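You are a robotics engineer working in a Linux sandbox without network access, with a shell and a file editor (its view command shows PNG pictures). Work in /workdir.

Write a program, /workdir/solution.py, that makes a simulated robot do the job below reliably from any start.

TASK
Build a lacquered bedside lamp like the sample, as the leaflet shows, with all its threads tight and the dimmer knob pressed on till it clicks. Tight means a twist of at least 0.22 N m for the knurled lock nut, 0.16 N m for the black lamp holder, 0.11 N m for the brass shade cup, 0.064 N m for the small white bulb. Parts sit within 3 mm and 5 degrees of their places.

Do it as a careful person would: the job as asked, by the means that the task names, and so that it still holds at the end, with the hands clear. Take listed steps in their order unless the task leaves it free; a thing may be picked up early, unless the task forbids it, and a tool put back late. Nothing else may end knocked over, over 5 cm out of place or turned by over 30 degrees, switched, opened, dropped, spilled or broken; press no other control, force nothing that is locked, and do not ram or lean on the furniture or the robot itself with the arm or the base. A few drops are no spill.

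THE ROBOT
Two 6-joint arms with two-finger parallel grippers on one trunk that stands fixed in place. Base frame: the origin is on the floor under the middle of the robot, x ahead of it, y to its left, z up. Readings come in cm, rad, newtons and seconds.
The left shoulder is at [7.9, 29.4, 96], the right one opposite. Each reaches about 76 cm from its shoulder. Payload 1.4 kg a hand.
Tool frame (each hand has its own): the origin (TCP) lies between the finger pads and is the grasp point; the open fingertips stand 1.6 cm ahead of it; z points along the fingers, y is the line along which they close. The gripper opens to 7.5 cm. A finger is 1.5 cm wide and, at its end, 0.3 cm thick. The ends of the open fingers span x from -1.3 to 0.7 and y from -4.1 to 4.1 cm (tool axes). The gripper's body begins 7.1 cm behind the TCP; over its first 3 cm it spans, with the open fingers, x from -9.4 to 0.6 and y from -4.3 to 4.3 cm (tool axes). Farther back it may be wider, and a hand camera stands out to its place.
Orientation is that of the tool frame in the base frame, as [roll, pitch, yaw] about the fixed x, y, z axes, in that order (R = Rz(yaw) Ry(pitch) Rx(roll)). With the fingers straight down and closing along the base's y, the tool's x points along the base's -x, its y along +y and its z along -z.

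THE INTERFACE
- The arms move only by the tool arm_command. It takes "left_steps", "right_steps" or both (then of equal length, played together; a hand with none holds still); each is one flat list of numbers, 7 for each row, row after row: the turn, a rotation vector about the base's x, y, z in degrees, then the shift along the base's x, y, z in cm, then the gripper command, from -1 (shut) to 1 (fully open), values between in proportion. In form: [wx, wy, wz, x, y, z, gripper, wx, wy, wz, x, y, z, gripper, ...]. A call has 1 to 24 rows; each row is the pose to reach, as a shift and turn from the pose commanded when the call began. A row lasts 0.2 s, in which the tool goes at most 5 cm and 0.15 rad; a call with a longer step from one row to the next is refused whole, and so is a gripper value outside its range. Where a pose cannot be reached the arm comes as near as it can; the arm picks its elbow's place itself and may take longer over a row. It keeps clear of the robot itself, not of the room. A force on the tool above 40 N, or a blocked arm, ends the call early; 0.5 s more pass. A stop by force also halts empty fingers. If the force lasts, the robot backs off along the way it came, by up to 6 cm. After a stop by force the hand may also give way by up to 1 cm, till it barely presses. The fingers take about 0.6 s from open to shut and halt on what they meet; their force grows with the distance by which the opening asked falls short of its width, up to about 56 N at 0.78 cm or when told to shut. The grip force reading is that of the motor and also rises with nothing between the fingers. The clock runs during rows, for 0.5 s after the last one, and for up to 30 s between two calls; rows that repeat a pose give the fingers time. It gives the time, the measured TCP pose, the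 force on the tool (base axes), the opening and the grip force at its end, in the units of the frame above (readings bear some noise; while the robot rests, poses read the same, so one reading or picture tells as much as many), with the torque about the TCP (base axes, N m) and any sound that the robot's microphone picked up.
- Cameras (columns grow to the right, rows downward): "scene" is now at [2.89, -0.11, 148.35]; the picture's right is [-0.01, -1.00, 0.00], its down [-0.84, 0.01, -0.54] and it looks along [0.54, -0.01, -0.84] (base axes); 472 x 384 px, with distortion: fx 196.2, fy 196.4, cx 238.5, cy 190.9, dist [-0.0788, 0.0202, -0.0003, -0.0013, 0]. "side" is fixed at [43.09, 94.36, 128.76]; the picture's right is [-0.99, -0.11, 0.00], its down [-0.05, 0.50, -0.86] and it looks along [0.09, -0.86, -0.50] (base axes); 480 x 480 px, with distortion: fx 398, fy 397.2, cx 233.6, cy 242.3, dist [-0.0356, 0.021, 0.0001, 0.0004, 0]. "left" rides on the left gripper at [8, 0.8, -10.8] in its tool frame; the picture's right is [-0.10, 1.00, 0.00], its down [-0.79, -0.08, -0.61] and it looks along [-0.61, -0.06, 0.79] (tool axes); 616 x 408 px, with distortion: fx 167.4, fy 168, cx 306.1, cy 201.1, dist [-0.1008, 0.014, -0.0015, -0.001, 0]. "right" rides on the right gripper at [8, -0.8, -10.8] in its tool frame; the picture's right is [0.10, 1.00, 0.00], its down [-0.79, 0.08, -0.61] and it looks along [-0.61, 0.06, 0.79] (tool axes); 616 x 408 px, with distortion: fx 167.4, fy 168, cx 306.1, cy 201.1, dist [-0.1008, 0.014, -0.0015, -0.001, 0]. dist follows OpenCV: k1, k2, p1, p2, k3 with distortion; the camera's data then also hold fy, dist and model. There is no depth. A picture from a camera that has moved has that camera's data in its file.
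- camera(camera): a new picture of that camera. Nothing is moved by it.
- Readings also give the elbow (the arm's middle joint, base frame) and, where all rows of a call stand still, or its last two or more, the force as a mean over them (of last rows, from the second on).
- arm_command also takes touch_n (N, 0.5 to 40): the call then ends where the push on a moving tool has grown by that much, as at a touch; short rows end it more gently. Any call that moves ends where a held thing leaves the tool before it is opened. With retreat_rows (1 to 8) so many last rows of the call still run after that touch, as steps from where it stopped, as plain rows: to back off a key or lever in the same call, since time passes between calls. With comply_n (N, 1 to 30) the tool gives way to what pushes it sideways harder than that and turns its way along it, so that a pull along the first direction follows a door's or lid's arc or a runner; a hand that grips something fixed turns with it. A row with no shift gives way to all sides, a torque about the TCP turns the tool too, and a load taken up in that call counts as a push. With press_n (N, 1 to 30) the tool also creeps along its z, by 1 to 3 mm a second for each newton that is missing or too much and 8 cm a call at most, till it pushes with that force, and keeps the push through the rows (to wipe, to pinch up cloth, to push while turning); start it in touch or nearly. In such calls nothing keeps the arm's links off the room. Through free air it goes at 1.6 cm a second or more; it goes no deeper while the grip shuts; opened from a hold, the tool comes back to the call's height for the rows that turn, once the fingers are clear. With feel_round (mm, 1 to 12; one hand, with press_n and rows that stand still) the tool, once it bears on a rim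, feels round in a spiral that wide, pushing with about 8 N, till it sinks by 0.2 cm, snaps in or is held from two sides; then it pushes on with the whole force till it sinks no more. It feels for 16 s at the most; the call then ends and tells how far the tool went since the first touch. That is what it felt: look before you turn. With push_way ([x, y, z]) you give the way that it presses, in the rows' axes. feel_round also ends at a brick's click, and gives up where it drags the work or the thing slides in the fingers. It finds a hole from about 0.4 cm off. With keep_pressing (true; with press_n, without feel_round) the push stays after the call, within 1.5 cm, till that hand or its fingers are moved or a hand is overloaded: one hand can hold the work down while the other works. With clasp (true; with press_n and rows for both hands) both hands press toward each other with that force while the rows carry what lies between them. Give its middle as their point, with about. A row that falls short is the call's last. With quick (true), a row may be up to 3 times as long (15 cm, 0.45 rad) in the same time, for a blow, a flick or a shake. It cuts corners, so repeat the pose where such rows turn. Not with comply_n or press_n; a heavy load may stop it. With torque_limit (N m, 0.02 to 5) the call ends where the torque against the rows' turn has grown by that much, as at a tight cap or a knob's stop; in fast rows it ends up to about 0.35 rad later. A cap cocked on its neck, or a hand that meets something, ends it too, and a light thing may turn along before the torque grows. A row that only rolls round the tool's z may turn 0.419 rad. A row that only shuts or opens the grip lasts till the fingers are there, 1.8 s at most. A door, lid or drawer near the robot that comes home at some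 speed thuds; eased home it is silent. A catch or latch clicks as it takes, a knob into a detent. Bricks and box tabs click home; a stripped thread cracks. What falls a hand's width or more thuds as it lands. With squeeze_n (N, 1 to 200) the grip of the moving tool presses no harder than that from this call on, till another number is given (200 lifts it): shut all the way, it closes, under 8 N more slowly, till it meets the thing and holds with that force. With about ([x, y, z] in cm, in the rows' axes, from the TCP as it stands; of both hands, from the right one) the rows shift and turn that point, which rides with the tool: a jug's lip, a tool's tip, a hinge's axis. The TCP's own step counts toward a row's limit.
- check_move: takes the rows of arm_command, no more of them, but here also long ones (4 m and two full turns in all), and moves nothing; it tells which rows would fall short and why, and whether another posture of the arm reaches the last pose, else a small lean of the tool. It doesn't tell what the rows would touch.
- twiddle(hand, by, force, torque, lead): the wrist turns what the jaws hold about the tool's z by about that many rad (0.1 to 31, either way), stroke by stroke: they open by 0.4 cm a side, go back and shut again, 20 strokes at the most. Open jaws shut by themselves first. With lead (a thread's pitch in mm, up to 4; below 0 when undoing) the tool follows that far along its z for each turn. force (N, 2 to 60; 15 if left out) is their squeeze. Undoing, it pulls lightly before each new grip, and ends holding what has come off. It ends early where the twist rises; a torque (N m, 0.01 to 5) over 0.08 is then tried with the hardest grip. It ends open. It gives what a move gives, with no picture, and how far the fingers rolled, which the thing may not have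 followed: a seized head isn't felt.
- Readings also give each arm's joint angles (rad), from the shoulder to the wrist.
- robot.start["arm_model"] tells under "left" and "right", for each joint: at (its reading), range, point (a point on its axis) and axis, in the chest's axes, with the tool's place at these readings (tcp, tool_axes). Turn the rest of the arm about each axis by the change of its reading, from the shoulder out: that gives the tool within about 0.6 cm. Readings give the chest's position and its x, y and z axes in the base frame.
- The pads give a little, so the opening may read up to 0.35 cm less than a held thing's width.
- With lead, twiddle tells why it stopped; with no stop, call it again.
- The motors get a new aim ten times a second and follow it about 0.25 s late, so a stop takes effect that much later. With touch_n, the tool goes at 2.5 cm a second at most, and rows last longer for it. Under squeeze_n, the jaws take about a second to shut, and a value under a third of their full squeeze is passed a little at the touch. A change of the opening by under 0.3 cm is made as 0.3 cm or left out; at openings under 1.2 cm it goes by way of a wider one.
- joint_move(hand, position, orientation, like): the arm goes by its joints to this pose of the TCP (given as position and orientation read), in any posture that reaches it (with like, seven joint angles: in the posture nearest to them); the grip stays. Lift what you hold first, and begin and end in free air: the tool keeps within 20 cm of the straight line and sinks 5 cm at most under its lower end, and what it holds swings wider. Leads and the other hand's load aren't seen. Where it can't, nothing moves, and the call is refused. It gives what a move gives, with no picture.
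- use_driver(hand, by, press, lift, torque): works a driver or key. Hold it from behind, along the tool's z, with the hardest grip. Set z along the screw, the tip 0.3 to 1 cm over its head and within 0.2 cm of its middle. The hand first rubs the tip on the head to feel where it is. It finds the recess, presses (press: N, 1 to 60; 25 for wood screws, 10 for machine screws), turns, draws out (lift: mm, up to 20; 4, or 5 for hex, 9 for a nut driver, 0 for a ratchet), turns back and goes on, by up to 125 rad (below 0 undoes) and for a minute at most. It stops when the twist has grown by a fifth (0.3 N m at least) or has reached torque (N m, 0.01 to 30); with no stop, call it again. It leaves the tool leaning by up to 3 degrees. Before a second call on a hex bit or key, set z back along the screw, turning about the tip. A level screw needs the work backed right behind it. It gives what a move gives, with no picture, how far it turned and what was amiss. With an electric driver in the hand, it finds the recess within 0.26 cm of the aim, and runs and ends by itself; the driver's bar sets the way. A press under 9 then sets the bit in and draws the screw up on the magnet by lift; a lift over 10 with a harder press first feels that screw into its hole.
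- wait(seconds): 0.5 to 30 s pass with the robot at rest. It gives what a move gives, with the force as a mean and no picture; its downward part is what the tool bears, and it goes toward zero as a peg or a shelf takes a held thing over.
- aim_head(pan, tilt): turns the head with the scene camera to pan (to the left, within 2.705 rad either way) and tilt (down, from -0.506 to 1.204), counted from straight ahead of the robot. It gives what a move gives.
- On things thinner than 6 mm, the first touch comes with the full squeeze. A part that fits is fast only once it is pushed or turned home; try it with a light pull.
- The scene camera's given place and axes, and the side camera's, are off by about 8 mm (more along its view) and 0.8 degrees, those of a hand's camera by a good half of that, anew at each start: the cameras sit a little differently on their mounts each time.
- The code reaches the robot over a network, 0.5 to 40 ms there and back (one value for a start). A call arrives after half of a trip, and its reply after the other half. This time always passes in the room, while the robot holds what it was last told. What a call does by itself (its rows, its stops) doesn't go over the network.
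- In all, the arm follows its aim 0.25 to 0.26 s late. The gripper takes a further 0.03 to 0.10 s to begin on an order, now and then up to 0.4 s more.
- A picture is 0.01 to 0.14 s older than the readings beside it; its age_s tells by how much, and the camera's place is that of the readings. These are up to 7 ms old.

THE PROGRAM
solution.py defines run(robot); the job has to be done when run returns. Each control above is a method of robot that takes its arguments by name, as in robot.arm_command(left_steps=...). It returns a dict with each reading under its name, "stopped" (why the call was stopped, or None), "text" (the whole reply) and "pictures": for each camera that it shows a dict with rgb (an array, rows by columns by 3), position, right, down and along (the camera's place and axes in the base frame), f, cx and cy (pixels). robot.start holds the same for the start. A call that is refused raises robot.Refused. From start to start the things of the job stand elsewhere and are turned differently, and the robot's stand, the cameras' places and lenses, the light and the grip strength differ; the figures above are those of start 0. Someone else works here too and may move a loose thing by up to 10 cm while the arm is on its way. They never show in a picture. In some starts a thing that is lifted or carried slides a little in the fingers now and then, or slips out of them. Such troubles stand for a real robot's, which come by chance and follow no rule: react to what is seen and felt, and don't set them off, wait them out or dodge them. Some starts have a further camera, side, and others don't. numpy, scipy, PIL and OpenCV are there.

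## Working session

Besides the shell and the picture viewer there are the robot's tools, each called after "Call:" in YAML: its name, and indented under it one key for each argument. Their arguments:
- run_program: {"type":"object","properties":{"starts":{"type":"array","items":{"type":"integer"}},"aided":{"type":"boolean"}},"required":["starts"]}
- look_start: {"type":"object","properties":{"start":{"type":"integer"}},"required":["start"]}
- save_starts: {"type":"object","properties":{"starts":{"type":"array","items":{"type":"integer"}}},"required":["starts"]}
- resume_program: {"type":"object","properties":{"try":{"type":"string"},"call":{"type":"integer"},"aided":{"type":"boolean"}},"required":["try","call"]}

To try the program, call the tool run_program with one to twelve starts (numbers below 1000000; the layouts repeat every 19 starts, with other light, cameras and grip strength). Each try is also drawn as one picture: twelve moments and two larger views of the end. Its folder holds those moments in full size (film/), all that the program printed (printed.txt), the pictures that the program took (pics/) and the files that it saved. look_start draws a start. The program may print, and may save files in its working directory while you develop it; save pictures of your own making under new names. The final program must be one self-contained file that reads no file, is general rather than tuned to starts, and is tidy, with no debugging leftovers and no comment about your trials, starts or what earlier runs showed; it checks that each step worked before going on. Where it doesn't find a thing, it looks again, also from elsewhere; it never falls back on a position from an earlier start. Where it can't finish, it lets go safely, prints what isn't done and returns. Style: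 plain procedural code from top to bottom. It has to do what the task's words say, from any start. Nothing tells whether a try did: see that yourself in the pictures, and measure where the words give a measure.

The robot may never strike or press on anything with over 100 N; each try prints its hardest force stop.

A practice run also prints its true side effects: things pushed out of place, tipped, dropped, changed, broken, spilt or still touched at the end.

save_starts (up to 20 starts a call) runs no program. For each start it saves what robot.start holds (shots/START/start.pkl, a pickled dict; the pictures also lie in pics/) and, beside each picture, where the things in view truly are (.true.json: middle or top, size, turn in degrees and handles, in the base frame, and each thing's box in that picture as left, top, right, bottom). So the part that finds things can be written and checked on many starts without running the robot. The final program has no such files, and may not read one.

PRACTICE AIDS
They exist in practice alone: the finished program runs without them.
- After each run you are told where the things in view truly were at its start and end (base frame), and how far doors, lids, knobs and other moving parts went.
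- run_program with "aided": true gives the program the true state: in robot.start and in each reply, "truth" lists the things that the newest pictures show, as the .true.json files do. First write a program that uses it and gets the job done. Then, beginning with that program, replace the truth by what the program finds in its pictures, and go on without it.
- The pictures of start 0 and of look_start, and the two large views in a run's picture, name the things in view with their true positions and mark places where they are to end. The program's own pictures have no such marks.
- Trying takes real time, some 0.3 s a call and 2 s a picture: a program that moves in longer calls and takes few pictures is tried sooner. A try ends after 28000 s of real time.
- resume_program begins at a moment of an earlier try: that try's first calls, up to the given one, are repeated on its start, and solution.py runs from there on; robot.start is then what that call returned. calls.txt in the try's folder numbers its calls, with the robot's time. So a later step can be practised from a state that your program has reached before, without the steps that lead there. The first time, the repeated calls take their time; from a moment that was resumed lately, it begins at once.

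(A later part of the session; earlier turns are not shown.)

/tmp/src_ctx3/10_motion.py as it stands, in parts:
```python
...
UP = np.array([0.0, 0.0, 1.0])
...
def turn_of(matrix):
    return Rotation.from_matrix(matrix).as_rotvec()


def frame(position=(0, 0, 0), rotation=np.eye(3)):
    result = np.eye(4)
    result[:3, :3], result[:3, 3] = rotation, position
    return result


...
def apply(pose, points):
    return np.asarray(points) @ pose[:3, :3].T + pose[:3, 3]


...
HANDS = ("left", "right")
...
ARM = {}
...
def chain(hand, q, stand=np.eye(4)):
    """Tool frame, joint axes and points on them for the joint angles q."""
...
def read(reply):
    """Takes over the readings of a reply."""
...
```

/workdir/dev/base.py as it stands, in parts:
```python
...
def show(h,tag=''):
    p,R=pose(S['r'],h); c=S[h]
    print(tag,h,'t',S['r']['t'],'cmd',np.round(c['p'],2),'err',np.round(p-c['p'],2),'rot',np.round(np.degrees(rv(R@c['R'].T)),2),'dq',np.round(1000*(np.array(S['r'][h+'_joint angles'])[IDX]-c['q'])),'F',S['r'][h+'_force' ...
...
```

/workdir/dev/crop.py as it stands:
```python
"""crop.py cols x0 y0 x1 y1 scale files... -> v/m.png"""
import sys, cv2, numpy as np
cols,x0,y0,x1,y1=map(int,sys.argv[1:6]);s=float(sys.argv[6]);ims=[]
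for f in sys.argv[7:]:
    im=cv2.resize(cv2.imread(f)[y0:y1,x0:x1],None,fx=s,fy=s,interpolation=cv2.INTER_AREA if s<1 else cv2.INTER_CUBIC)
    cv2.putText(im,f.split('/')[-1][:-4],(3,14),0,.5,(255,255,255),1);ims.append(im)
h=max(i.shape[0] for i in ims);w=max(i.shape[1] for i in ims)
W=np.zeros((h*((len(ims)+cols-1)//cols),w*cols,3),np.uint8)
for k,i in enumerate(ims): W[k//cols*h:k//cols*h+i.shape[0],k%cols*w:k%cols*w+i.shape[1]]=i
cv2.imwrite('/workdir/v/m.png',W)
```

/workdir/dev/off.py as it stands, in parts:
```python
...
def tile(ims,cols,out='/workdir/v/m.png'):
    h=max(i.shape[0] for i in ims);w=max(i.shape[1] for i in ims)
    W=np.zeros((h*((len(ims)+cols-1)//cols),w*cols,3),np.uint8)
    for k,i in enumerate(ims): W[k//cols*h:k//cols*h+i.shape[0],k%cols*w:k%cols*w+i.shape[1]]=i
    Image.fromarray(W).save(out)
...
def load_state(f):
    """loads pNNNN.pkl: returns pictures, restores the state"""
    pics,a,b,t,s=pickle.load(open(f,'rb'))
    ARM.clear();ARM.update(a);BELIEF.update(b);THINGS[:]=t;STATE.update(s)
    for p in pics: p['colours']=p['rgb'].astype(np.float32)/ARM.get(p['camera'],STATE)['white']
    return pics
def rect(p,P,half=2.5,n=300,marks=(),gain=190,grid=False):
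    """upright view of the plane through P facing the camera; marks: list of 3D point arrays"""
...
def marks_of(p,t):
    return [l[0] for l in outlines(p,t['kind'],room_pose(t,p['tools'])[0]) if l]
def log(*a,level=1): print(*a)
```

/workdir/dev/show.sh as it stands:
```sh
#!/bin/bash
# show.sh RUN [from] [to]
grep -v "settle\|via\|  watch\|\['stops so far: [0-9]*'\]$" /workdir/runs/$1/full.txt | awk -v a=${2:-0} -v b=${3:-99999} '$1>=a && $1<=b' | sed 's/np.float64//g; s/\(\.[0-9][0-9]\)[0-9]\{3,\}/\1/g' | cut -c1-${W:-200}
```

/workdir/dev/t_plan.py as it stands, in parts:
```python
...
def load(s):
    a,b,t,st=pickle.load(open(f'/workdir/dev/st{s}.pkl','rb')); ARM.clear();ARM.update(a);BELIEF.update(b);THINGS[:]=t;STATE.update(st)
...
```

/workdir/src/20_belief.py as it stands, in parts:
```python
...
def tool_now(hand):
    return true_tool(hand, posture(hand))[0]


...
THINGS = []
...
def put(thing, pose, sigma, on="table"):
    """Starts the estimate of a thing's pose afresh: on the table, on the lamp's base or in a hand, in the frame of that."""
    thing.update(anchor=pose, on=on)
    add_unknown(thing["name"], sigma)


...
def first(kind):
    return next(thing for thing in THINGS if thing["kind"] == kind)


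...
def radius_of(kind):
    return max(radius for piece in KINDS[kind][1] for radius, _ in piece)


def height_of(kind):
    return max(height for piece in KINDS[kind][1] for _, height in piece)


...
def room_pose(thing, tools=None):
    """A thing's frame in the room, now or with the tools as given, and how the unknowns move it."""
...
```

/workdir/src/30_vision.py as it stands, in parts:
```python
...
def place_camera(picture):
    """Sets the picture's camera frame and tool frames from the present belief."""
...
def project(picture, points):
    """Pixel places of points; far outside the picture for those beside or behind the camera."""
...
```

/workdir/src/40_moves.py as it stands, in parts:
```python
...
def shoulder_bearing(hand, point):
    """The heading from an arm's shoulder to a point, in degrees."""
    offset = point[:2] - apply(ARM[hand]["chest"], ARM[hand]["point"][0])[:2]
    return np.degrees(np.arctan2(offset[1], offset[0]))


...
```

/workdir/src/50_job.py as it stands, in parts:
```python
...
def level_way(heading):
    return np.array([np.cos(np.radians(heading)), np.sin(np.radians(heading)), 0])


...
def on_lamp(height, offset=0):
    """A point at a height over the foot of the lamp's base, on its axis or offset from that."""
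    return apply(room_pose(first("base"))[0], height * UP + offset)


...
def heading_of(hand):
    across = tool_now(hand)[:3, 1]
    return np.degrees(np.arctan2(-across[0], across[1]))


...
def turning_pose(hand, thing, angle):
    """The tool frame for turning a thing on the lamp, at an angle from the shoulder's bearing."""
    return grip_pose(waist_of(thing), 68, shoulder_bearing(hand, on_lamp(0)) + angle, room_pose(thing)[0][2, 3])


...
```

View /workdir/v/m.png

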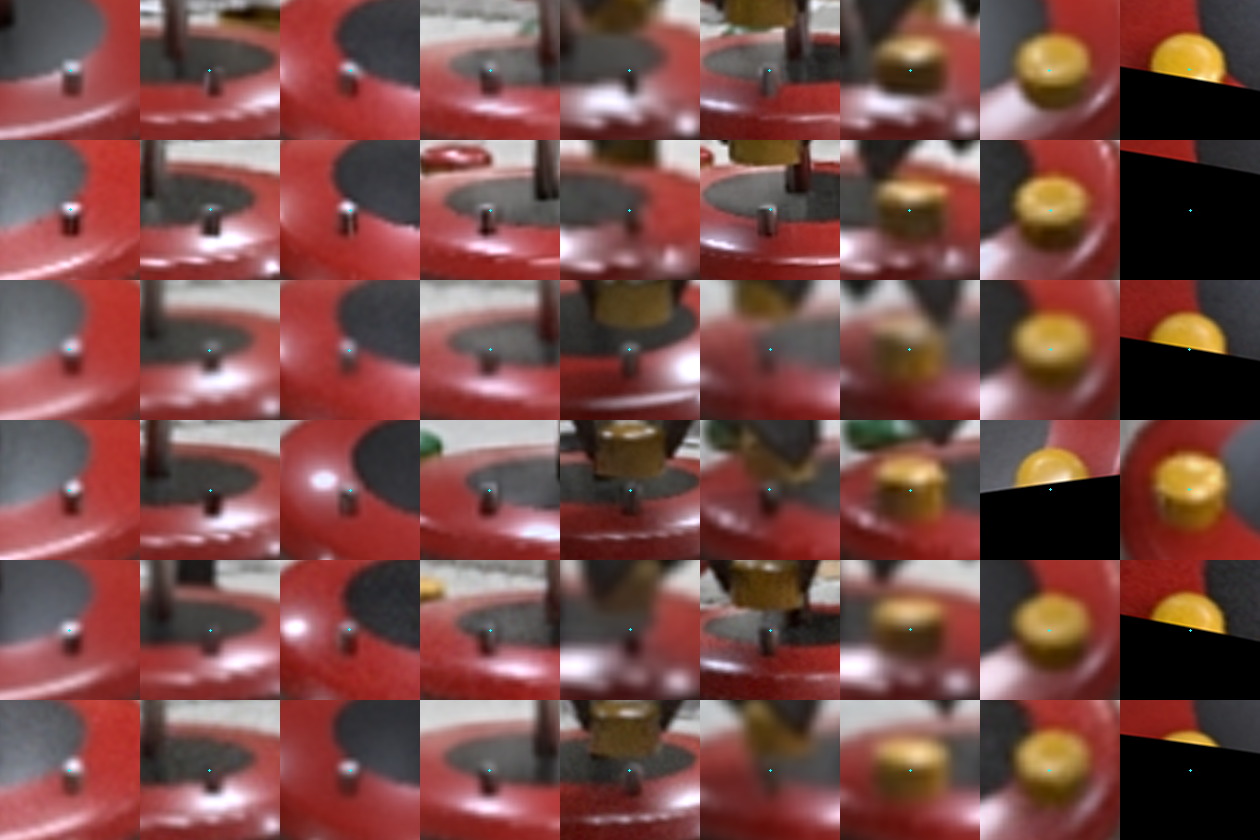

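```bash
cd /workdir && W=200 dev/show.sh 022_start10 112 130; W=400 dev/show.sh 022_start6 119 121; cat > /tmp/k2.py <<'E'
import sys; sys.path.insert(0,'/workdir/dev')
from off import *
DEV={}
pics=load_state('/workdir/runs/022_start6/p0102.pkl')
L=pickle.load(open('/workdir/runs/022_start6/log.pkl','rb'))
for c,name,kw,r,cmd in L:
    if c in (109,118,120,121):
        t,ax,pt=chain('left',cmd['left']); print(c,t[:3,3],pt[2:].round(0).tolist(),apply(t,[9,0,-12]))
# leaflet
ims=[]
for s in (0,2):
    pics=load_state(glob.glob(f'/workdir/runs/022_start{s}/p003*.pkl')[0])
    best=[]
    for p in pics:
        place_camera(p); P=np.array([88,28,84.]); d=np.linalg.norm(p['pose'][:3,3]-P); u=project(p,P)
        if 50<u[0]<560 and 60<u[1]<350: best.append((d,p))
    best.sort(key=lambda b:b[0]); print([round(b[0]) for b in best])
for f in sorted(glob.glob('/workdir/v/*')): print(f,end=' ')
E
python3 /tmp/k2.py
```

```text
112    press 4 [0.3, 0.6, 3.2] [ 1.05 -0.38 -0.78  5.19 -1.64  2.45] [43.92  0.5  77.78] []
114    press 7 [0.5, -0.1, 5.1] [-0.52  0.75  1.25  5.22 -8.02  1.78] [43.78  0.43 77.65] []
116    press 10 [-0.3, -0.2, 10.1] [ 0.32  2.76  1.28 12.32 -9.08  2.1 ] [43.66  0.57 77.45] []
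118    press 13 [-0.2, -0.1, 12.1] [ 0.35  5.75 -0.55 25.94 -0.1   2.38] [43.54  0.93 77.21] []
120    press 16 [1.0, -0.6, 14.9] [ 0.45  6.61  3.59 23.4  -2.6   2.26] [43.44  0.96 77.08] []
122    press 19 [0.5, 0.3, 17.0] [ 3.37  8.62  4.57 29.43 -3.81  6.04] [43.28  1.05 76.88] []
124    press 22 [0.1, 0.0, 19.5] [ 1.48  9.43  8.49 26.51 -7.74  4.36] [43.13  1.04 76.74] []
126    press 25 [0.6, -0.5, 22.6] [  3.57  16.19   7.74  27.63 -10.39   4.87] [43.04  1.12 76.43] []
128    press 28 [1.5, -1.4, 23.6] [  3.16  23.06   7.55  29.61 -14.84   4.98] [42.88  1.17 76.08] []
129    >> 129 arm_command ['stops so far: 1', 'stopped in row 3 (left hand): the arm was blocked (hand on something outside); the commanded pose is now the measured one']
119    press 19 [0.1, -0.6, 15.8] [-1.54  5.08 12.97 15.71 -2.89 -5.44] [38.39  5.78 77.01] []
120    >> 120 arm_command ["left hand out of reach, approached as far as the arm can: row 1 (row 1: the arm would meet the robot's body; short by 0.9 cm and 0.035 rad)"]
121 TROUBLE knob the left arm fell short of its place
121   plan holder 11 (0.0, 'left', 44, -55.9)
109 [37.617  6.328 77.776] [[16.0, 20.0, 120.0], [25.0, 11.0, 98.0], [31.0, 6.0, 95.0], [31.0, 7.0, 90.0]] [22.823  8.258 79.329]
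118 [32.178 10.59  72.955] [[17.0, 19.0, 119.0], [24.0, 12.0, 96.0], [29.0, 7.0, 91.0], [29.0, 10.0, 86.0]] [18.219 12.385 78.144]
120 [30.714 11.756 72.045] [[17.0, 19.0, 119.0], [24.0, 12.0, 95.0], [29.0, 8.0, 90.0], [28.0, 10.0, 85.0]] [17.092 13.395 78.108]
121 [38.65  5.71 79.02] [[16.0, 21.0, 120.0], [25.0, 11.0, 98.0], [31.0, 6.0, 96.0], [32.0, 7.0, 91.0]] [23.786  7.58  79.767]
[55, 57, 58, 63, 66, 66, 73, 73, 81, 82, 85, 88, 94, 108, 111]
[56, 59, 60, 64, 66, 67, 72, 73, 80, 82, 84, 88, 94, 108, 110]
/workdir/v/all0.png /workdir/v/all12.png /workdir/v/all16.png /workdir/v/all4.png /workdir/v/all8.png /workdir/v/left.png /workdir/v/m.png /workdir/v/right.png /workdir/v/scene.png /workdir/v/side.png 
```

```bash
cd /workdir && ls runs/022_start6/o07*; python3 dev/crop.py 2 300 330 930 816 1 runs/022_start6/o0771r.jpg runs/022_start0/o0689r.jpg runs/022_start0/o0705l.jpg runs/022_start0/o0705r.jpg
```

```text
runs/022_start6/o0738r.jpg
runs/022_start6/o0742l.jpg
runs/022_start6/o0744l.jpg
runs/022_start6/o0751l.jpg
runs/022_start6/o0758l.jpg
runs/022_start6/o0758r.jpg
runs/022_start6/o0769r.jpg
runs/022_start6/o0771r.jpg
```

View /workdir/v/m.png

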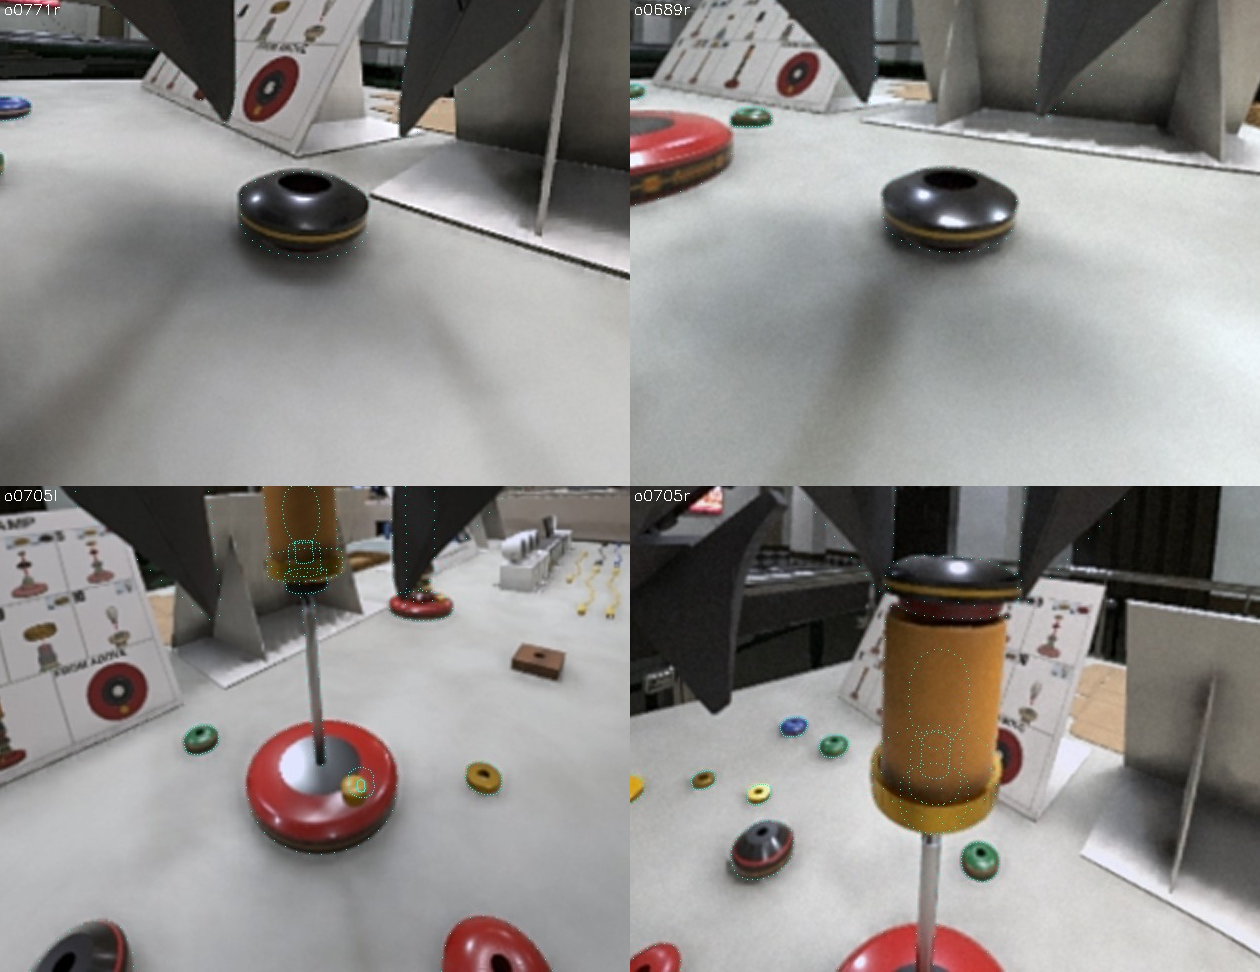

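```bash
cd /workdir && cat > /tmp/k3.py <<'E'
import sys; sys.path.insert(0,'/workdir/dev')
from off import *
DEV={}
np.set_printoptions(precision=2)
for s,pk,a,b,kind,z in ((0,119,141,150,'holder',19.2),(0,216,255,266,'cup',20.6),(0,489,505,516,'bulb',21.6),(6,140,159,168,'holder',19.2),(6,304,328,340,'cup',20.6),(6,566,584,595,'bulb',21.6)):
    load_state(f'/workdir/runs/022_start{s}/p{pk:04d}.pkl')
    t=first(kind); put(t,frame(z*UP),[0]*6,'base')
    L=pickle.load(open(f'/workdir/runs/022_start{s}/log.pkl','rb')); print(s,kind)
    for i,(c,name,kw,r,cmd) in enumerate(L):
        if name!='camera': read(r)
        if a<=c<=b and name=='arm_command':
            h='left' if 'left_steps' in kw else 'right'
            T=tool_now(h); ang=heading_of(h)-shoulder_bearing(h,on_lamp(0)); I=turning_pose(h,t,ang)
            nxt=L[i+1][4][h]
            print('  ',c,h[0],round(ang),'err(along,across,up)',np.array([(T-I)[:3,3]@level_way(heading_of(h)),(T-I)[:3,3]@level_way(heading_of(h)+90),(T-I)[2,3]]),'rot',np.degrees(turn_of(T[:3,:3]@I[:3,:3].T)).round(1),'lag',((nxt-ARM[h]['motor'])*1000).round(),ARM[h]['motor'])
E
python3 /tmp/k3.py
```

```text
0 holder
   141 r -35 err(along,across,up) [ 0.1  -0.13 -0.9 ] rot [-0.8  0.9 -0. ] lag [  7. -32.  19. -26.  16.  -8.] [ 0.79  0.67  1.46 -0.05  2.24  0.32]
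   142 r 54 err(along,across,up) [ 0.04 -0.07  0.38] rot [-0.1 -0.7 -0. ] lag [ -5.  25. -24.  26. -20. -15.] [ 0.39  0.86  1.05  0.42  0.52 -0.76]
   143 r -54 err(along,across,up) [ 0.09 -0.02  0.33] rot [ 0.  -0.4 -0. ] lag [  5.  22. -15.  23.  11.  25.] [0.84 0.86 1.03 0.44 2.55 0.68]
   144 r 54 err(along,across,up) [ 0.05  0.04 -0.06] rot [-0.  -0.5 -0. ] lag [ -6.  27. -30.  32. -19. -18.] [ 0.39  0.85  1.07  0.4   0.52 -0.76]
   145 r -53 err(along,across,up) [ 0.06 -0.03  0.03] rot [-0.3  0.1  0. ] lag [  5.  21. -21.  26.  19.  34.] [0.84 0.86 1.04 0.43 2.55 0.67]
   146 r 54 err(along,across,up) [ 0.   -0.01 -0.04] rot [-0.1 -0.4 -0. ] lag [ -6.  26. -24.  25. -21. -17.] [ 0.39  0.86  1.06  0.41  0.52 -0.76]
   147 r -53 err(along,across,up) [ 0.02 -0.03 -0.05] rot [ 0.1 -0.  -0. ] lag [  5.  25. -28.  31.  20.  27.] [0.84 0.86 1.05 0.43 2.55 0.67]
   148 r 54 err(along,across,up) [-0.01  0.05 -0.12] rot [ 0.  -0.6  0. ] lag [ -6.  32. -39.  40. -20. -19.] [ 0.39  0.85  1.08  0.39  0.52 -0.75]
   149 r -53 err(along,across,up) [ 0.02 -0.05 -0.06] rot [-0.2 -0.   0. ] lag [  4.  28. -32.  35.  19.  35.] [0.84 0.86 1.05 0.42 2.55 0.67]
   150 r 54 err(along,across,up) [ 0.09 -0.05 -0.05] rot [ 0.1 -0.6  0. ] lag [ -7.  25. -26.  32. -20. -20.] [ 0.39  0.86  1.06  0.4   0.52 -0.75]
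0 cup
   255 r -35 err(along,across,up) [ 0.19 -0.1  -0.06] rot [ 0.1 -0.  -0. ] lag [  9. -28.  10. -17.  20.  -7.] [ 0.79  0.64  1.44 -0.02  2.24  0.32]
   256 r 53 err(along,across,up) [ 0.09 -0.14  0.19] rot [-0.  -0.5 -0. ] lag [ -5.  27. -28.  33. -18. -21.] [ 0.4   0.86  1.    0.46  0.52 -0.75]
   257 r -53 err(along,across,up) [-0.03 -0.08 -0.08] rot [-0.1  0.1 -0. ] lag [  5.  30. -37.  33.  20.  28.] [0.85 0.86 1.   0.48 2.55 0.68]
   260 r 54 err(along,across,up) [ 0.02 -0.08 -0.11] rot [-0.  -0.5 -0. ] lag [ -5.  25. -28.  31. -16. -16.] [ 0.4   0.86  1.02  0.45  0.52 -0.75]
   261 r -54 err(along,across,up) [ 0.19 -0.09 -0.02] rot [-0.  0. -0.] lag [  8.  24. -27.  31.  21.  29.] [0.85 0.86 0.99 0.48 2.55 0.68]
   264 r 54 err(along,across,up) [-0.01 -0.2  -0.01] rot [-0.  -0.5 -0. ] lag [ -4.  20. -18.  26. -17. -19.] [ 0.39  0.86  1.    0.46  0.52 -0.75]
   265 r -53 err(along,across,up) [ 0.06 -0.08 -0.18] rot [-0.3 -0.   0. ] lag [  6.  25. -29.  34.  18.  32.] [0.85 0.86 1.   0.48 2.55 0.67]
0 bulb
   505 r -34 err(along,across,up) [-0.16  0.01  0.15] rot [ 0.2 -0.2 -0. ] lag [ -4.  22. -27.  28.  -6.  11.] [0.79 0.6  1.36 0.09 2.23 0.31]
   506 r 54 err(along,across,up) [-0.   -0.04  0.26] rot [-0.5 -0.4 -0. ] lag [ -5.  16.  -6.   7. -20.  -8.] [ 0.39  0.87  0.82  0.65  0.52 -0.76]
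   507 r -53 err(along,across,up) [ 0.   -0.14 -0.08] rot [-0.   0.3 -0. ] lag [  6.  37. -50.  48.  25.  30.] [0.85 0.85 0.85 0.63 2.54 0.68]
   510 r 54 err(along,across,up) [ 0.04 -0.09  0.03] rot [-0.4 -0.4 -0. ] lag [ -5.  14.  -4.  11. -18. -11.] [ 0.39  0.87  0.83  0.63  0.52 -0.76]
   511 r -53 err(along,across,up) [ 0.04 -0.08 -0.29] rot [-0.4  0.4 -0. ] lag [  6.  25. -32.  37.  22.  33.] [0.85 0.86 0.85 0.63 2.54 0.67]
   514 r 54 err(along,across,up) [ 0.06  0.09 -0.19] rot [-0.4 -0.4 -0. ] lag [ -6.  15.  -4.   8. -15.  -3.] [ 0.4   0.86  0.85  0.63  0.52 -0.76]
   515 r -53 err(along,across,up) [-0.02 -0.15 -0.42] rot [-0.4  0.7 -0. ] lag [  6.  31. -44.  41.  28.  33.] [0.85 0.86 0.86 0.63 2.54 0.67]
6 holder
   159 l 53 err(along,across,up) [-0.04  0.12 -0.19] rot [0.2 0.1 0. ] lag [  5.  23. -34.  41.  20.  27.] [0.87 0.35 1.87 0.22 2.64 0.9 ]
   160 l -53 err(along,across,up) [-0.07 -0.07 -0.11] rot [ 0.3  1.4 -0. ] lag [ -2.  17. -20.  16. -16. -31.] [ 0.26  0.38  1.83  0.28  0.5  -0.75]
   161 l 54 err(along,across,up) [ 0.05  0.01 -0.03] rot [0.2 0.3 0. ] lag [  6.  20. -22.  26.  20.  20.] [0.87 0.35 1.85 0.24 2.64 0.91]
   162 l -53 err(along,across,up) [ 0.05 -0.1  -0.08] rot [ 0.1  0.9 -0. ] lag [ -4.  19. -22.  23. -15. -30.] [ 0.26  0.37  1.83  0.27  0.5  -0.75]
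   163 l 54 err(along,across,up) [-0.01 -0.01 -0.17] rot [0.4 0.2 0. ] lag [  5.  19. -26.  35.  17.  27.] [0.87 0.35 1.86 0.23 2.64 0.9 ]
   164 l -53 err(along,across,up) [ 0.09 -0.16 -0.16] rot [ 0.1  1.  -0. ] lag [ -6.  19. -26.  29. -15. -33.] [ 0.26  0.37  1.83  0.27  0.5  -0.75]
   165 l 54 err(along,across,up) [ 0.03  0.08 -0.22] rot [0.2 0.3 0. ] lag [  7.  22. -30.  37.  22.  25.] [0.87 0.35 1.86 0.23 2.63 0.9 ]
   166 l -53 err(along,across,up) [ 0.16 -0.16 -0.18] rot [ 0.4  1.2 -0. ] lag [ -8.  20. -24.  26. -23. -37.] [ 0.27  0.37  1.83  0.27  0.51 -0.74]
   167 l 53 err(along,across,up) [ 0.06 -0.   -0.13] rot [0.3 0.3 0. ] lag [  8.  24. -31.  42.  23.  34.] [0.87 0.35 1.86 0.22 2.63 0.9 ]
   168 l -54 err(along,across,up) [ 0.25 -0.2  -0.24] rot [ 0.3  0.9 -0. ] lag [ -9.  19. -24.  28. -19. -33.] [ 0.27  0.37  1.84  0.26  0.51 -0.74]
6 cup
   328 r -36 err(along,across,up) [ 0.17 -0.11  0.06] rot [0.3 0.1 0. ] lag [  8. -23.  18. -25.  15. -14.] [ 0.99  0.3   1.94 -0.19  2.33  0.45]
   329 r 54 err(along,across,up) [ 0.13 -0.03  0.18] rot [-0.1 -0.6 -0. ] lag [ -7.  22. -17.  16. -21. -14.] [ 0.49  0.47  1.63  0.26  0.52 -0.76]
   330 r -54 err(along,across,up) [ 0.51 -0.05  0.05] rot [ 0.7 -0.6 -0. ] lag [ 12.  16. -17.  34.  11.  18.] [1.04 0.47 1.63 0.25 2.62 0.84]
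   333 r 54 err(along,across,up) [ 0.01  0.01 -0.06] rot [ 0.2 -0.5  0. ] lag [ -6.  28. -34.  41. -21. -28.] [ 0.49  0.46  1.65  0.23  0.51 -0.74]
   334 r -53 err(along,across,up) [ 0.16 -0.15 -0.2 ] rot [-0.2  0.3 -0. ] lag [  8.  23. -26.  28.  23.  32.] [1.04 0.46 1.64 0.25 2.61 0.82]
   337 r 54 err(along,across,up) [ 0.03  0.04 -0.15] rot [-0.  -0.4 -0. ] lag [ -7.  23. -26.  28. -20. -21.] [ 0.49  0.47  1.64  0.24  0.51 -0.75]
   338 r -54 err(along,across,up) [-0.   -0.16 -0.27] rot [-0.2  0.4 -0. ] lag [  4.  22. -24.  16.  21.  21.] [1.05 0.46 1.64 0.26 2.61 0.83]
6 bulb
   584 r -38 err(along,across,up) [-0.26  0.23 -0.56] rot [-0.3  0.6 -0. ] lag [ -9.  19. -20.  12. -12.   6.] [1.   0.28 1.81 0.01 2.37 0.49]
   585 r 54 err(along,across,up) [ 0.2   0.2  -0.52] rot [-0.4  0.4  0. ] lag [-11.  27. -36.  37. -28. -27.] [ 0.5   0.44  1.54  0.38  0.52 -0.75]
   586 r -54 err(along,across,up) [ 0.37 -0.19 -0.54] rot [-1.   0.9 -0. ] lag [ 10.  11. -18.  15.  17.  18.] [1.04 0.45 1.51 0.42 2.61 0.83]
   589 r 54 err(along,across,up) [ 0.08  0.06 -0.2 ] rot [-0.5  0.4  0. ] lag [-11.  27. -30.  30. -28. -23.] [ 0.49  0.44  1.52  0.41  0.51 -0.76]
   590 r -54 err(along,across,up) [ 0.35 -0.18 -0.37] rot [-0.8  0.8 -0. ] lag [  9.  17. -21.  19.  20.  21.] [1.04 0.44 1.51 0.42 2.6  0.82]
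   593 r 54 err(along,across,up) [ 0.05 -0.01 -0.17] rot [-0.2  0.5  0. ] lag [-10.  28. -38.  45. -25. -33.] [ 0.49  0.44  1.52  0.39  0.51 -0.75]
   594 r -54 err(along,across,up) [ 0.31 -0.2  -0.33] rot [-0.8  0.8 -0. ] lag [  7.  11. -10.   3.  15.  11.] [1.04 0.45 1.51 0.43 2.61 0.83]
```

```bash
cd /workdir && grep -l "left the tool" runs/*/printed.txt runs/*/full.txt 2>/dev/null; for r in 016_start0 017_start0 017_start2 017_start3 017_start5 017_start6 017_start7; do echo == $r $(grep -c gripped runs/$r/full.txt); grep -B7 -m3 "left the tool" runs/$r/full.txt | grep -v "settle\|stops so far: [0-9]'\]" | sed 's/np.float64//g; s/\(\.[0-9][0-9]\)[0-9]\{3,\}/\1/g' | cut -c1-220 | grep "gripped\|lifted\|left the tool\|==" | head -5; done
```

```text
runs/016_start0/printed.txt
runs/017_start2/printed.txt
runs/017_start3/printed.txt
runs/017_start5/printed.txt
runs/019_start0/printed.txt
runs/021_start0/printed.txt
runs/016_start0/full.txt
runs/017_start2/full.txt
runs/017_start3/full.txt
runs/017_start5/full.txt
runs/019_start0/full.txt
runs/021_start0/full.txt
== 016_start0 1
400   gripped True 2.91 16.5 [0.75 0.07 1.62]
402   lifted (0.87, 19) 2.91 [ 0.02  0.01  0.01  0.   -0.   -0.  ]
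403    >> 403 arm_command ['stopped in row 7 (left hand): the held thing left the tool; the commanded pose is now the measured one']
== 017_start0 10
== 017_start2 2
70   gripped True 4.59 16.8 [0.76 0.01 1.6 ]
71    >> 71 arm_command ['stopped in row 6 (left hand): the held thing left the tool; the commanded pose is now the measured one']
71 TROUBLE disc 1 stopped in row 6 (left hand): the held thing left the tool; the commanded pose is now the measured one 143.6 [array([34.39, 37.28, 79.77])]
== 017_start3 6
123   gripped True 2.49 17.8 [ 0.73 -0.11  1.55]
125   lifted (0.81, 10) 2.49 [ 0.06  0.02  0.05  0.   -0.   -0.  ]
126    >> 126 arm_command ['stopped in row 7 (left hand): the held thing left the tool; the commanded pose is now the measured one']
126 TROUBLE spacer 3 stopped in row 7 (left hand): the held thing left the tool; the commanded pose is now the measured one 236.4 [array([46.66, 11.08, 89.17])]
196   gripped True 5.37 16.0 [1.29 0.   1.89]
== 017_start5 10
284    >> 284 arm_command ['stopped in row 2 (left hand): the held thing left the tool; the commanded pose is now the measured one']
284 TROUBLE spacer 5 stopped in row 2 (left hand): the held thing left the tool; the commanded pose is now the measured one 481.2 []
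== 017_start6 6
== 017_start7 10
```

```bash
cd /workdir && for r in 016_start0 017_start2 017_start3 017_start5 019_start0 021_start0; do echo == $r; grep -B12 -A6 "left the tool" runs/$r/full.txt | grep -v "settle\|stops so far: [0-9]'\]" | sed 's/np.float64//g; s/\(\.[0-9][0-9]\)[0-9]\{3,\}/\1/g' | cut -c1-200 | tail -12; done; tail -3 runs/017_start6/full.txt | cut -c1-200; tail -3 runs/017_start7/full.txt | cut -c1-200
```

```text
== 016_start0
390   plan nut 10 (0.1, 'left', 44, -42.56)
391     via [ 50.12   2.83 101.72]
393   hover (0.91, 36) [0.04 0.  ]
395   low (0.75, 36) [ 0.04 -0.  ]
400   gripped True 2.91 16.5 [0.75 0.07 1.62]
402   lifted (0.87, 19) 2.91 [ 0.02  0.01  0.01  0.   -0.   -0.  ]
402     via [ 50.19  -4.09 101.18]
403    >> 403 arm_command ['stopped in row 7 (left hand): the held thing left the tool; the commanded pose is now the measured one']
== 017_start2
59    >> 59 arm_command ['heard: thud']
61   placed None [0. 0. 0.] [50.07 -0.2  74.  ] 0.99
61 == checkpoint cone 0 call 61 t 126.9 real 201
61   plan disc 1 (2.41, 'left', 41, -46.53)
63   hover (0.77, 36) [0.08 0.09] 1.0
65   low (0.77, 36) [0.07 0.09]
70   gripped True 4.59 16.8 [0.76 0.01 1.6 ]
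71    >> 71 arm_command ['stopped in row 6 (left hand): the held thing left the tool; the commanded pose is now the measured one']
71 TROUBLE disc 1 stopped in row 6 (left hand): the held thing left the tool; the commanded pose is now the measured one 143.6 [array([34.39, 37.28, 79.77])]
== 017_start3
163   low (0.63, 23) [-0.01 -0.01]
--
188 == checkpoint spacer 3 call 188 t 347.0 real 423
188   plan vase 4 (0.1, 'left', 41, -44.24)
188     via [43.52  3.99 88.25]
190   hover (0.58, 36) [ 0.09 -0.06] 0.82
192   low (0.51, 32) [ 0.09 -0.06]
196   gripped True 5.37 16.0 [1.29 0.   1.89]
198   lifted (0.7, 18) 5.37 [-0.02  0.03 -0.01  0.   -0.   -0.  ]
198     via [ 43.93   5.06 104.31]
199    >> 199 arm_command ['stopped in row 8 (left hand): the held thing left the tool; the commanded pose is now the measured one']
199 TROUBLE vase 4 stopped in row 8 (left hand): the held thing left the tool; the commanded pose is now the measured one 365.5 [array([40.55,  3.3 , 94.38])]
== 017_start5
275 == checkpoint vase 4 call 275 t 466.6 real 554
275   plan spacer 5 (0.1, 'left', 41, -11.6)
277   hover (0.94, 36) [-0.05  0.05] 1.0
279   low (0.73, 36) [-0.07  0.05]
284    >> 284 arm_command ['stopped in row 2 (left hand): the held thing left the tool; the commanded pose is now the measured one']
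284 TROUBLE spacer 5 stopped in row 2 (left hand): the held thing left the tool; the commanded pose is now the measured one 481.2 []
285     via [37.79 42.47 95.1 ]
317   gone spacer 5 0.18
317    then [40.88 23.12 74.  ] [{'centre': [55.0, -4.9, 81.4], 'yaw': 33.0, 'tilt': 0, 'foot_top_z': [81.0, 81.8]}, {'centre': [42.8, 23.2, 74.4], 'yaw': -8.0, 'tilt': 0, 'foot_top_z': [74.0, 74.8]}]
317   plan spacer 5 (0.1, 'left', 41, -11.16)
320   hover (0.89, 36) [-0.  0.] 1.0
322   low (0.77, 36) [-0.02  0.01]
== 019_start0
497      [([55.0, 5.0, 92.3], -82.0, 0, [91.9, 92.8]), ([55.0, 5.1, 77.4], 47.0, 0, [76.5, 78.3]), ([54.9, 5.0, 91.0], 15.0, 0, [90.3, 91.7])]
503 15 [-0.2   0.15  0.05] 2.79 [-0.25 -0.04  0.21] [ -7.  31. -22.  17. -18. -19.] [0.07, 0.01, 0.12] [-10.9, 2.6, -0.2] 16.1
506      [([55.0, 5.0, 92.3], 170.0, 0, [91.8, 92.7]), ([55.0, 5.1, 77.4], 47.0, 0, [76.5, 78.3]), ([54.9, 5.0, 91.0], 15.0, 0, [90.3, 91.7])]
512 16 [-0.2   0.04  0.07] 2.79 [-0.2   0.06  0.18] [ -5.  40. -41.  32. -16. -22.] [0.04, 0.02, 0.08] [-11.5, 2.7, 0.2] 16.7
515      [([55.0, 5.0, 92.2], 62.0, 0, [91.8, 92.7]), ([55.0, 5.1, 77.4], 47.0, 0, [76.5, 78.3]), ([54.9, 5.0, 91.0], 15.0, 0, [90.3, 91.7])]
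521 17 [-0.26  0.22 -0.03] 2.79 [-0.21 -0.    0.11] [ -6.  35. -33.  27. -19. -21.] [0.07, 0.02, 0.12] [-10.1, 1.7, 0.7] 16.5
524      [([55.0, 5.0, 92.2], -46.0, 0, [91.7, 92.6]), ([55.0, 5.1, 77.4], 47.0, 0, [76.5, 78.3]), ([54.9, 5.0, 91.0], 19.0, 0, [90.3, 91.7])]
530 18 [-0.2   0.18  0.02] 2.79 [-0.21 -0.    0.13] [ -6.  38. -39.  31. -19. -19.] [0.03, 0.07, 0.14] [-9.8, 1.5, -0.5] 16.9
533      [([55.0, 5.0, 92.2], -154.0, 0, [91.7, 92.6]), ([55.0, 5.1, 77.4], 47.0, 0, [76.5, 78.3]), ([54.9, 5.0, 91.0], 19.0, 0, [90.3, 91.7])]
539 19 [-0.23  0.24  0.06] 2.79 [-0.13 -0.35  0.23] [-10.  40. -43.  48. -15. -37.] [0.07, 0.03, 0.28] [-10.1, 1.4, 0.6] 22.6
542      [([55.0, 5.0, 92.1], 116.0, 0, [91.7, 92.6]), ([55.0, 5.1, 77.4], 47.0, 0, [76.5, 78.3]), ([54.9, 5.0, 91.0], 25.0, 0, [90.3, 91.7])]
547    >> 547 arm_command ['stopped in row 12 (left hand): the held thing left the tool; the commanded pose is now the measured one']
== 021_start0
646   wiggled [-0.03 -0.04 -0.11] [(96.9, 5.0, 0)]
650 turned [-0.27 -0.16 -0.23] [(96.9, -35.0, 2)]
652 pulled 0.22 [(96.9, -35.0, 2)]
654    >> 654 arm_command ['heard: thud']
655 released [(77.0, 169.0, 89)]
658    >> 658 arm_command ['stopped in row 15 (right hand): the held thing left the tool; the commanded pose is now the measured one']
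660 slipped
667  T None 0.8 0.37 [(0.22), (0.087), (0.072)] [(74.7, 123.0, 0), (77.4, 7.0, 0)]
673  T 6 5.6 0.08 [(0.129), (0.164), (0.145)] [(74.7, 123.0, 0), (77.4, 7.0, 0)]
679  T 9 9.9 0.05 [(0.119), (0.131), (0.147)] [(74.7, 123.0, 0), (77.4, 6.0, 0)]
685  T 13 11.8 0.57 [(0.417), (0.341), (0.285)] [(74.7, 123.0, 0), (77.4, 5.0, 0)]
691  T 18 16.6 0.63 [(0.506), (0.433), (0.407)] [(74.7, 123.0, 0), (77.4, 3.0, 0)]
319   plan disc 7 (1.25, 'left', 35, -32.56)
319     via [36.44 16.4  88.03]
320    >> 320 arm_command ["left hand out of reach, approached as far as the arm can: row 14 (row 14: the arm would meet the robot's body; short by 1.0 cm and 0.0 rad)"]
377   sunk [0.02 0.03 0.47] 27.05
384   placed (0.55, 15) [ 0.02 -0.01 -0.01] [48.98  4.63 74.  ] 0.38
384 == checkpoint neck 9 call 384 t 639.4 real 820
```

```bash
cd /workdir
ls runs/017_start0/p0*.pkl | wc -l; cat > /tmp/k4.py <<'E'
import sys; sys.path.insert(0,'/workdir/dev')
from off import *
DEV={}
ims=[];seen=set()
for run in ('017_start7','017_start0','021_start0','022_start0'):
    L=open(f'/workdir/runs/{run}/full.txt').read().split('\n')
    for l in L:
        if '  lifted ' in l:
            c=int(l.split()[0]); f=f'/workdir/runs/{run}/p{c:04d}.pkl'
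            try: pics=load_state(f)
            except Exception as e: continue
            t=[t for t in THINGS if t['on'] in HANDS][0]
            if t['kind'] in seen: continue
            seen.add(t['kind']); p=pics[0]; place_camera(p); pose=room_pose(t,p['tools'])[0]
            h=height_of(t['kind']); half=max(radius_of(t['kind']),h/2)+0.6
            im=rect(p,apply(pose,h/2*UP),half,300,marks=marks_of(p,t)); cv2.putText(im,t['kind'],(3,14),0,.5,(255,0,0),1); ims.append(im)
tile(ims,5)
L=pickle.load(open('/workdir/runs/022_start2/log.pkl','rb'))
print([ {k:v for k,v in r.items() if not k.startswith(('left','right','chest','truth'))} for c,n,kw,r,cmd in L if c==89])
E
python3 /tmp/k4.py
```

```text
52
[{'stopped': None, 't': 167.7, 'head pan, tilt': [0.065, 1.035], 'heard': 'snap'}]
```

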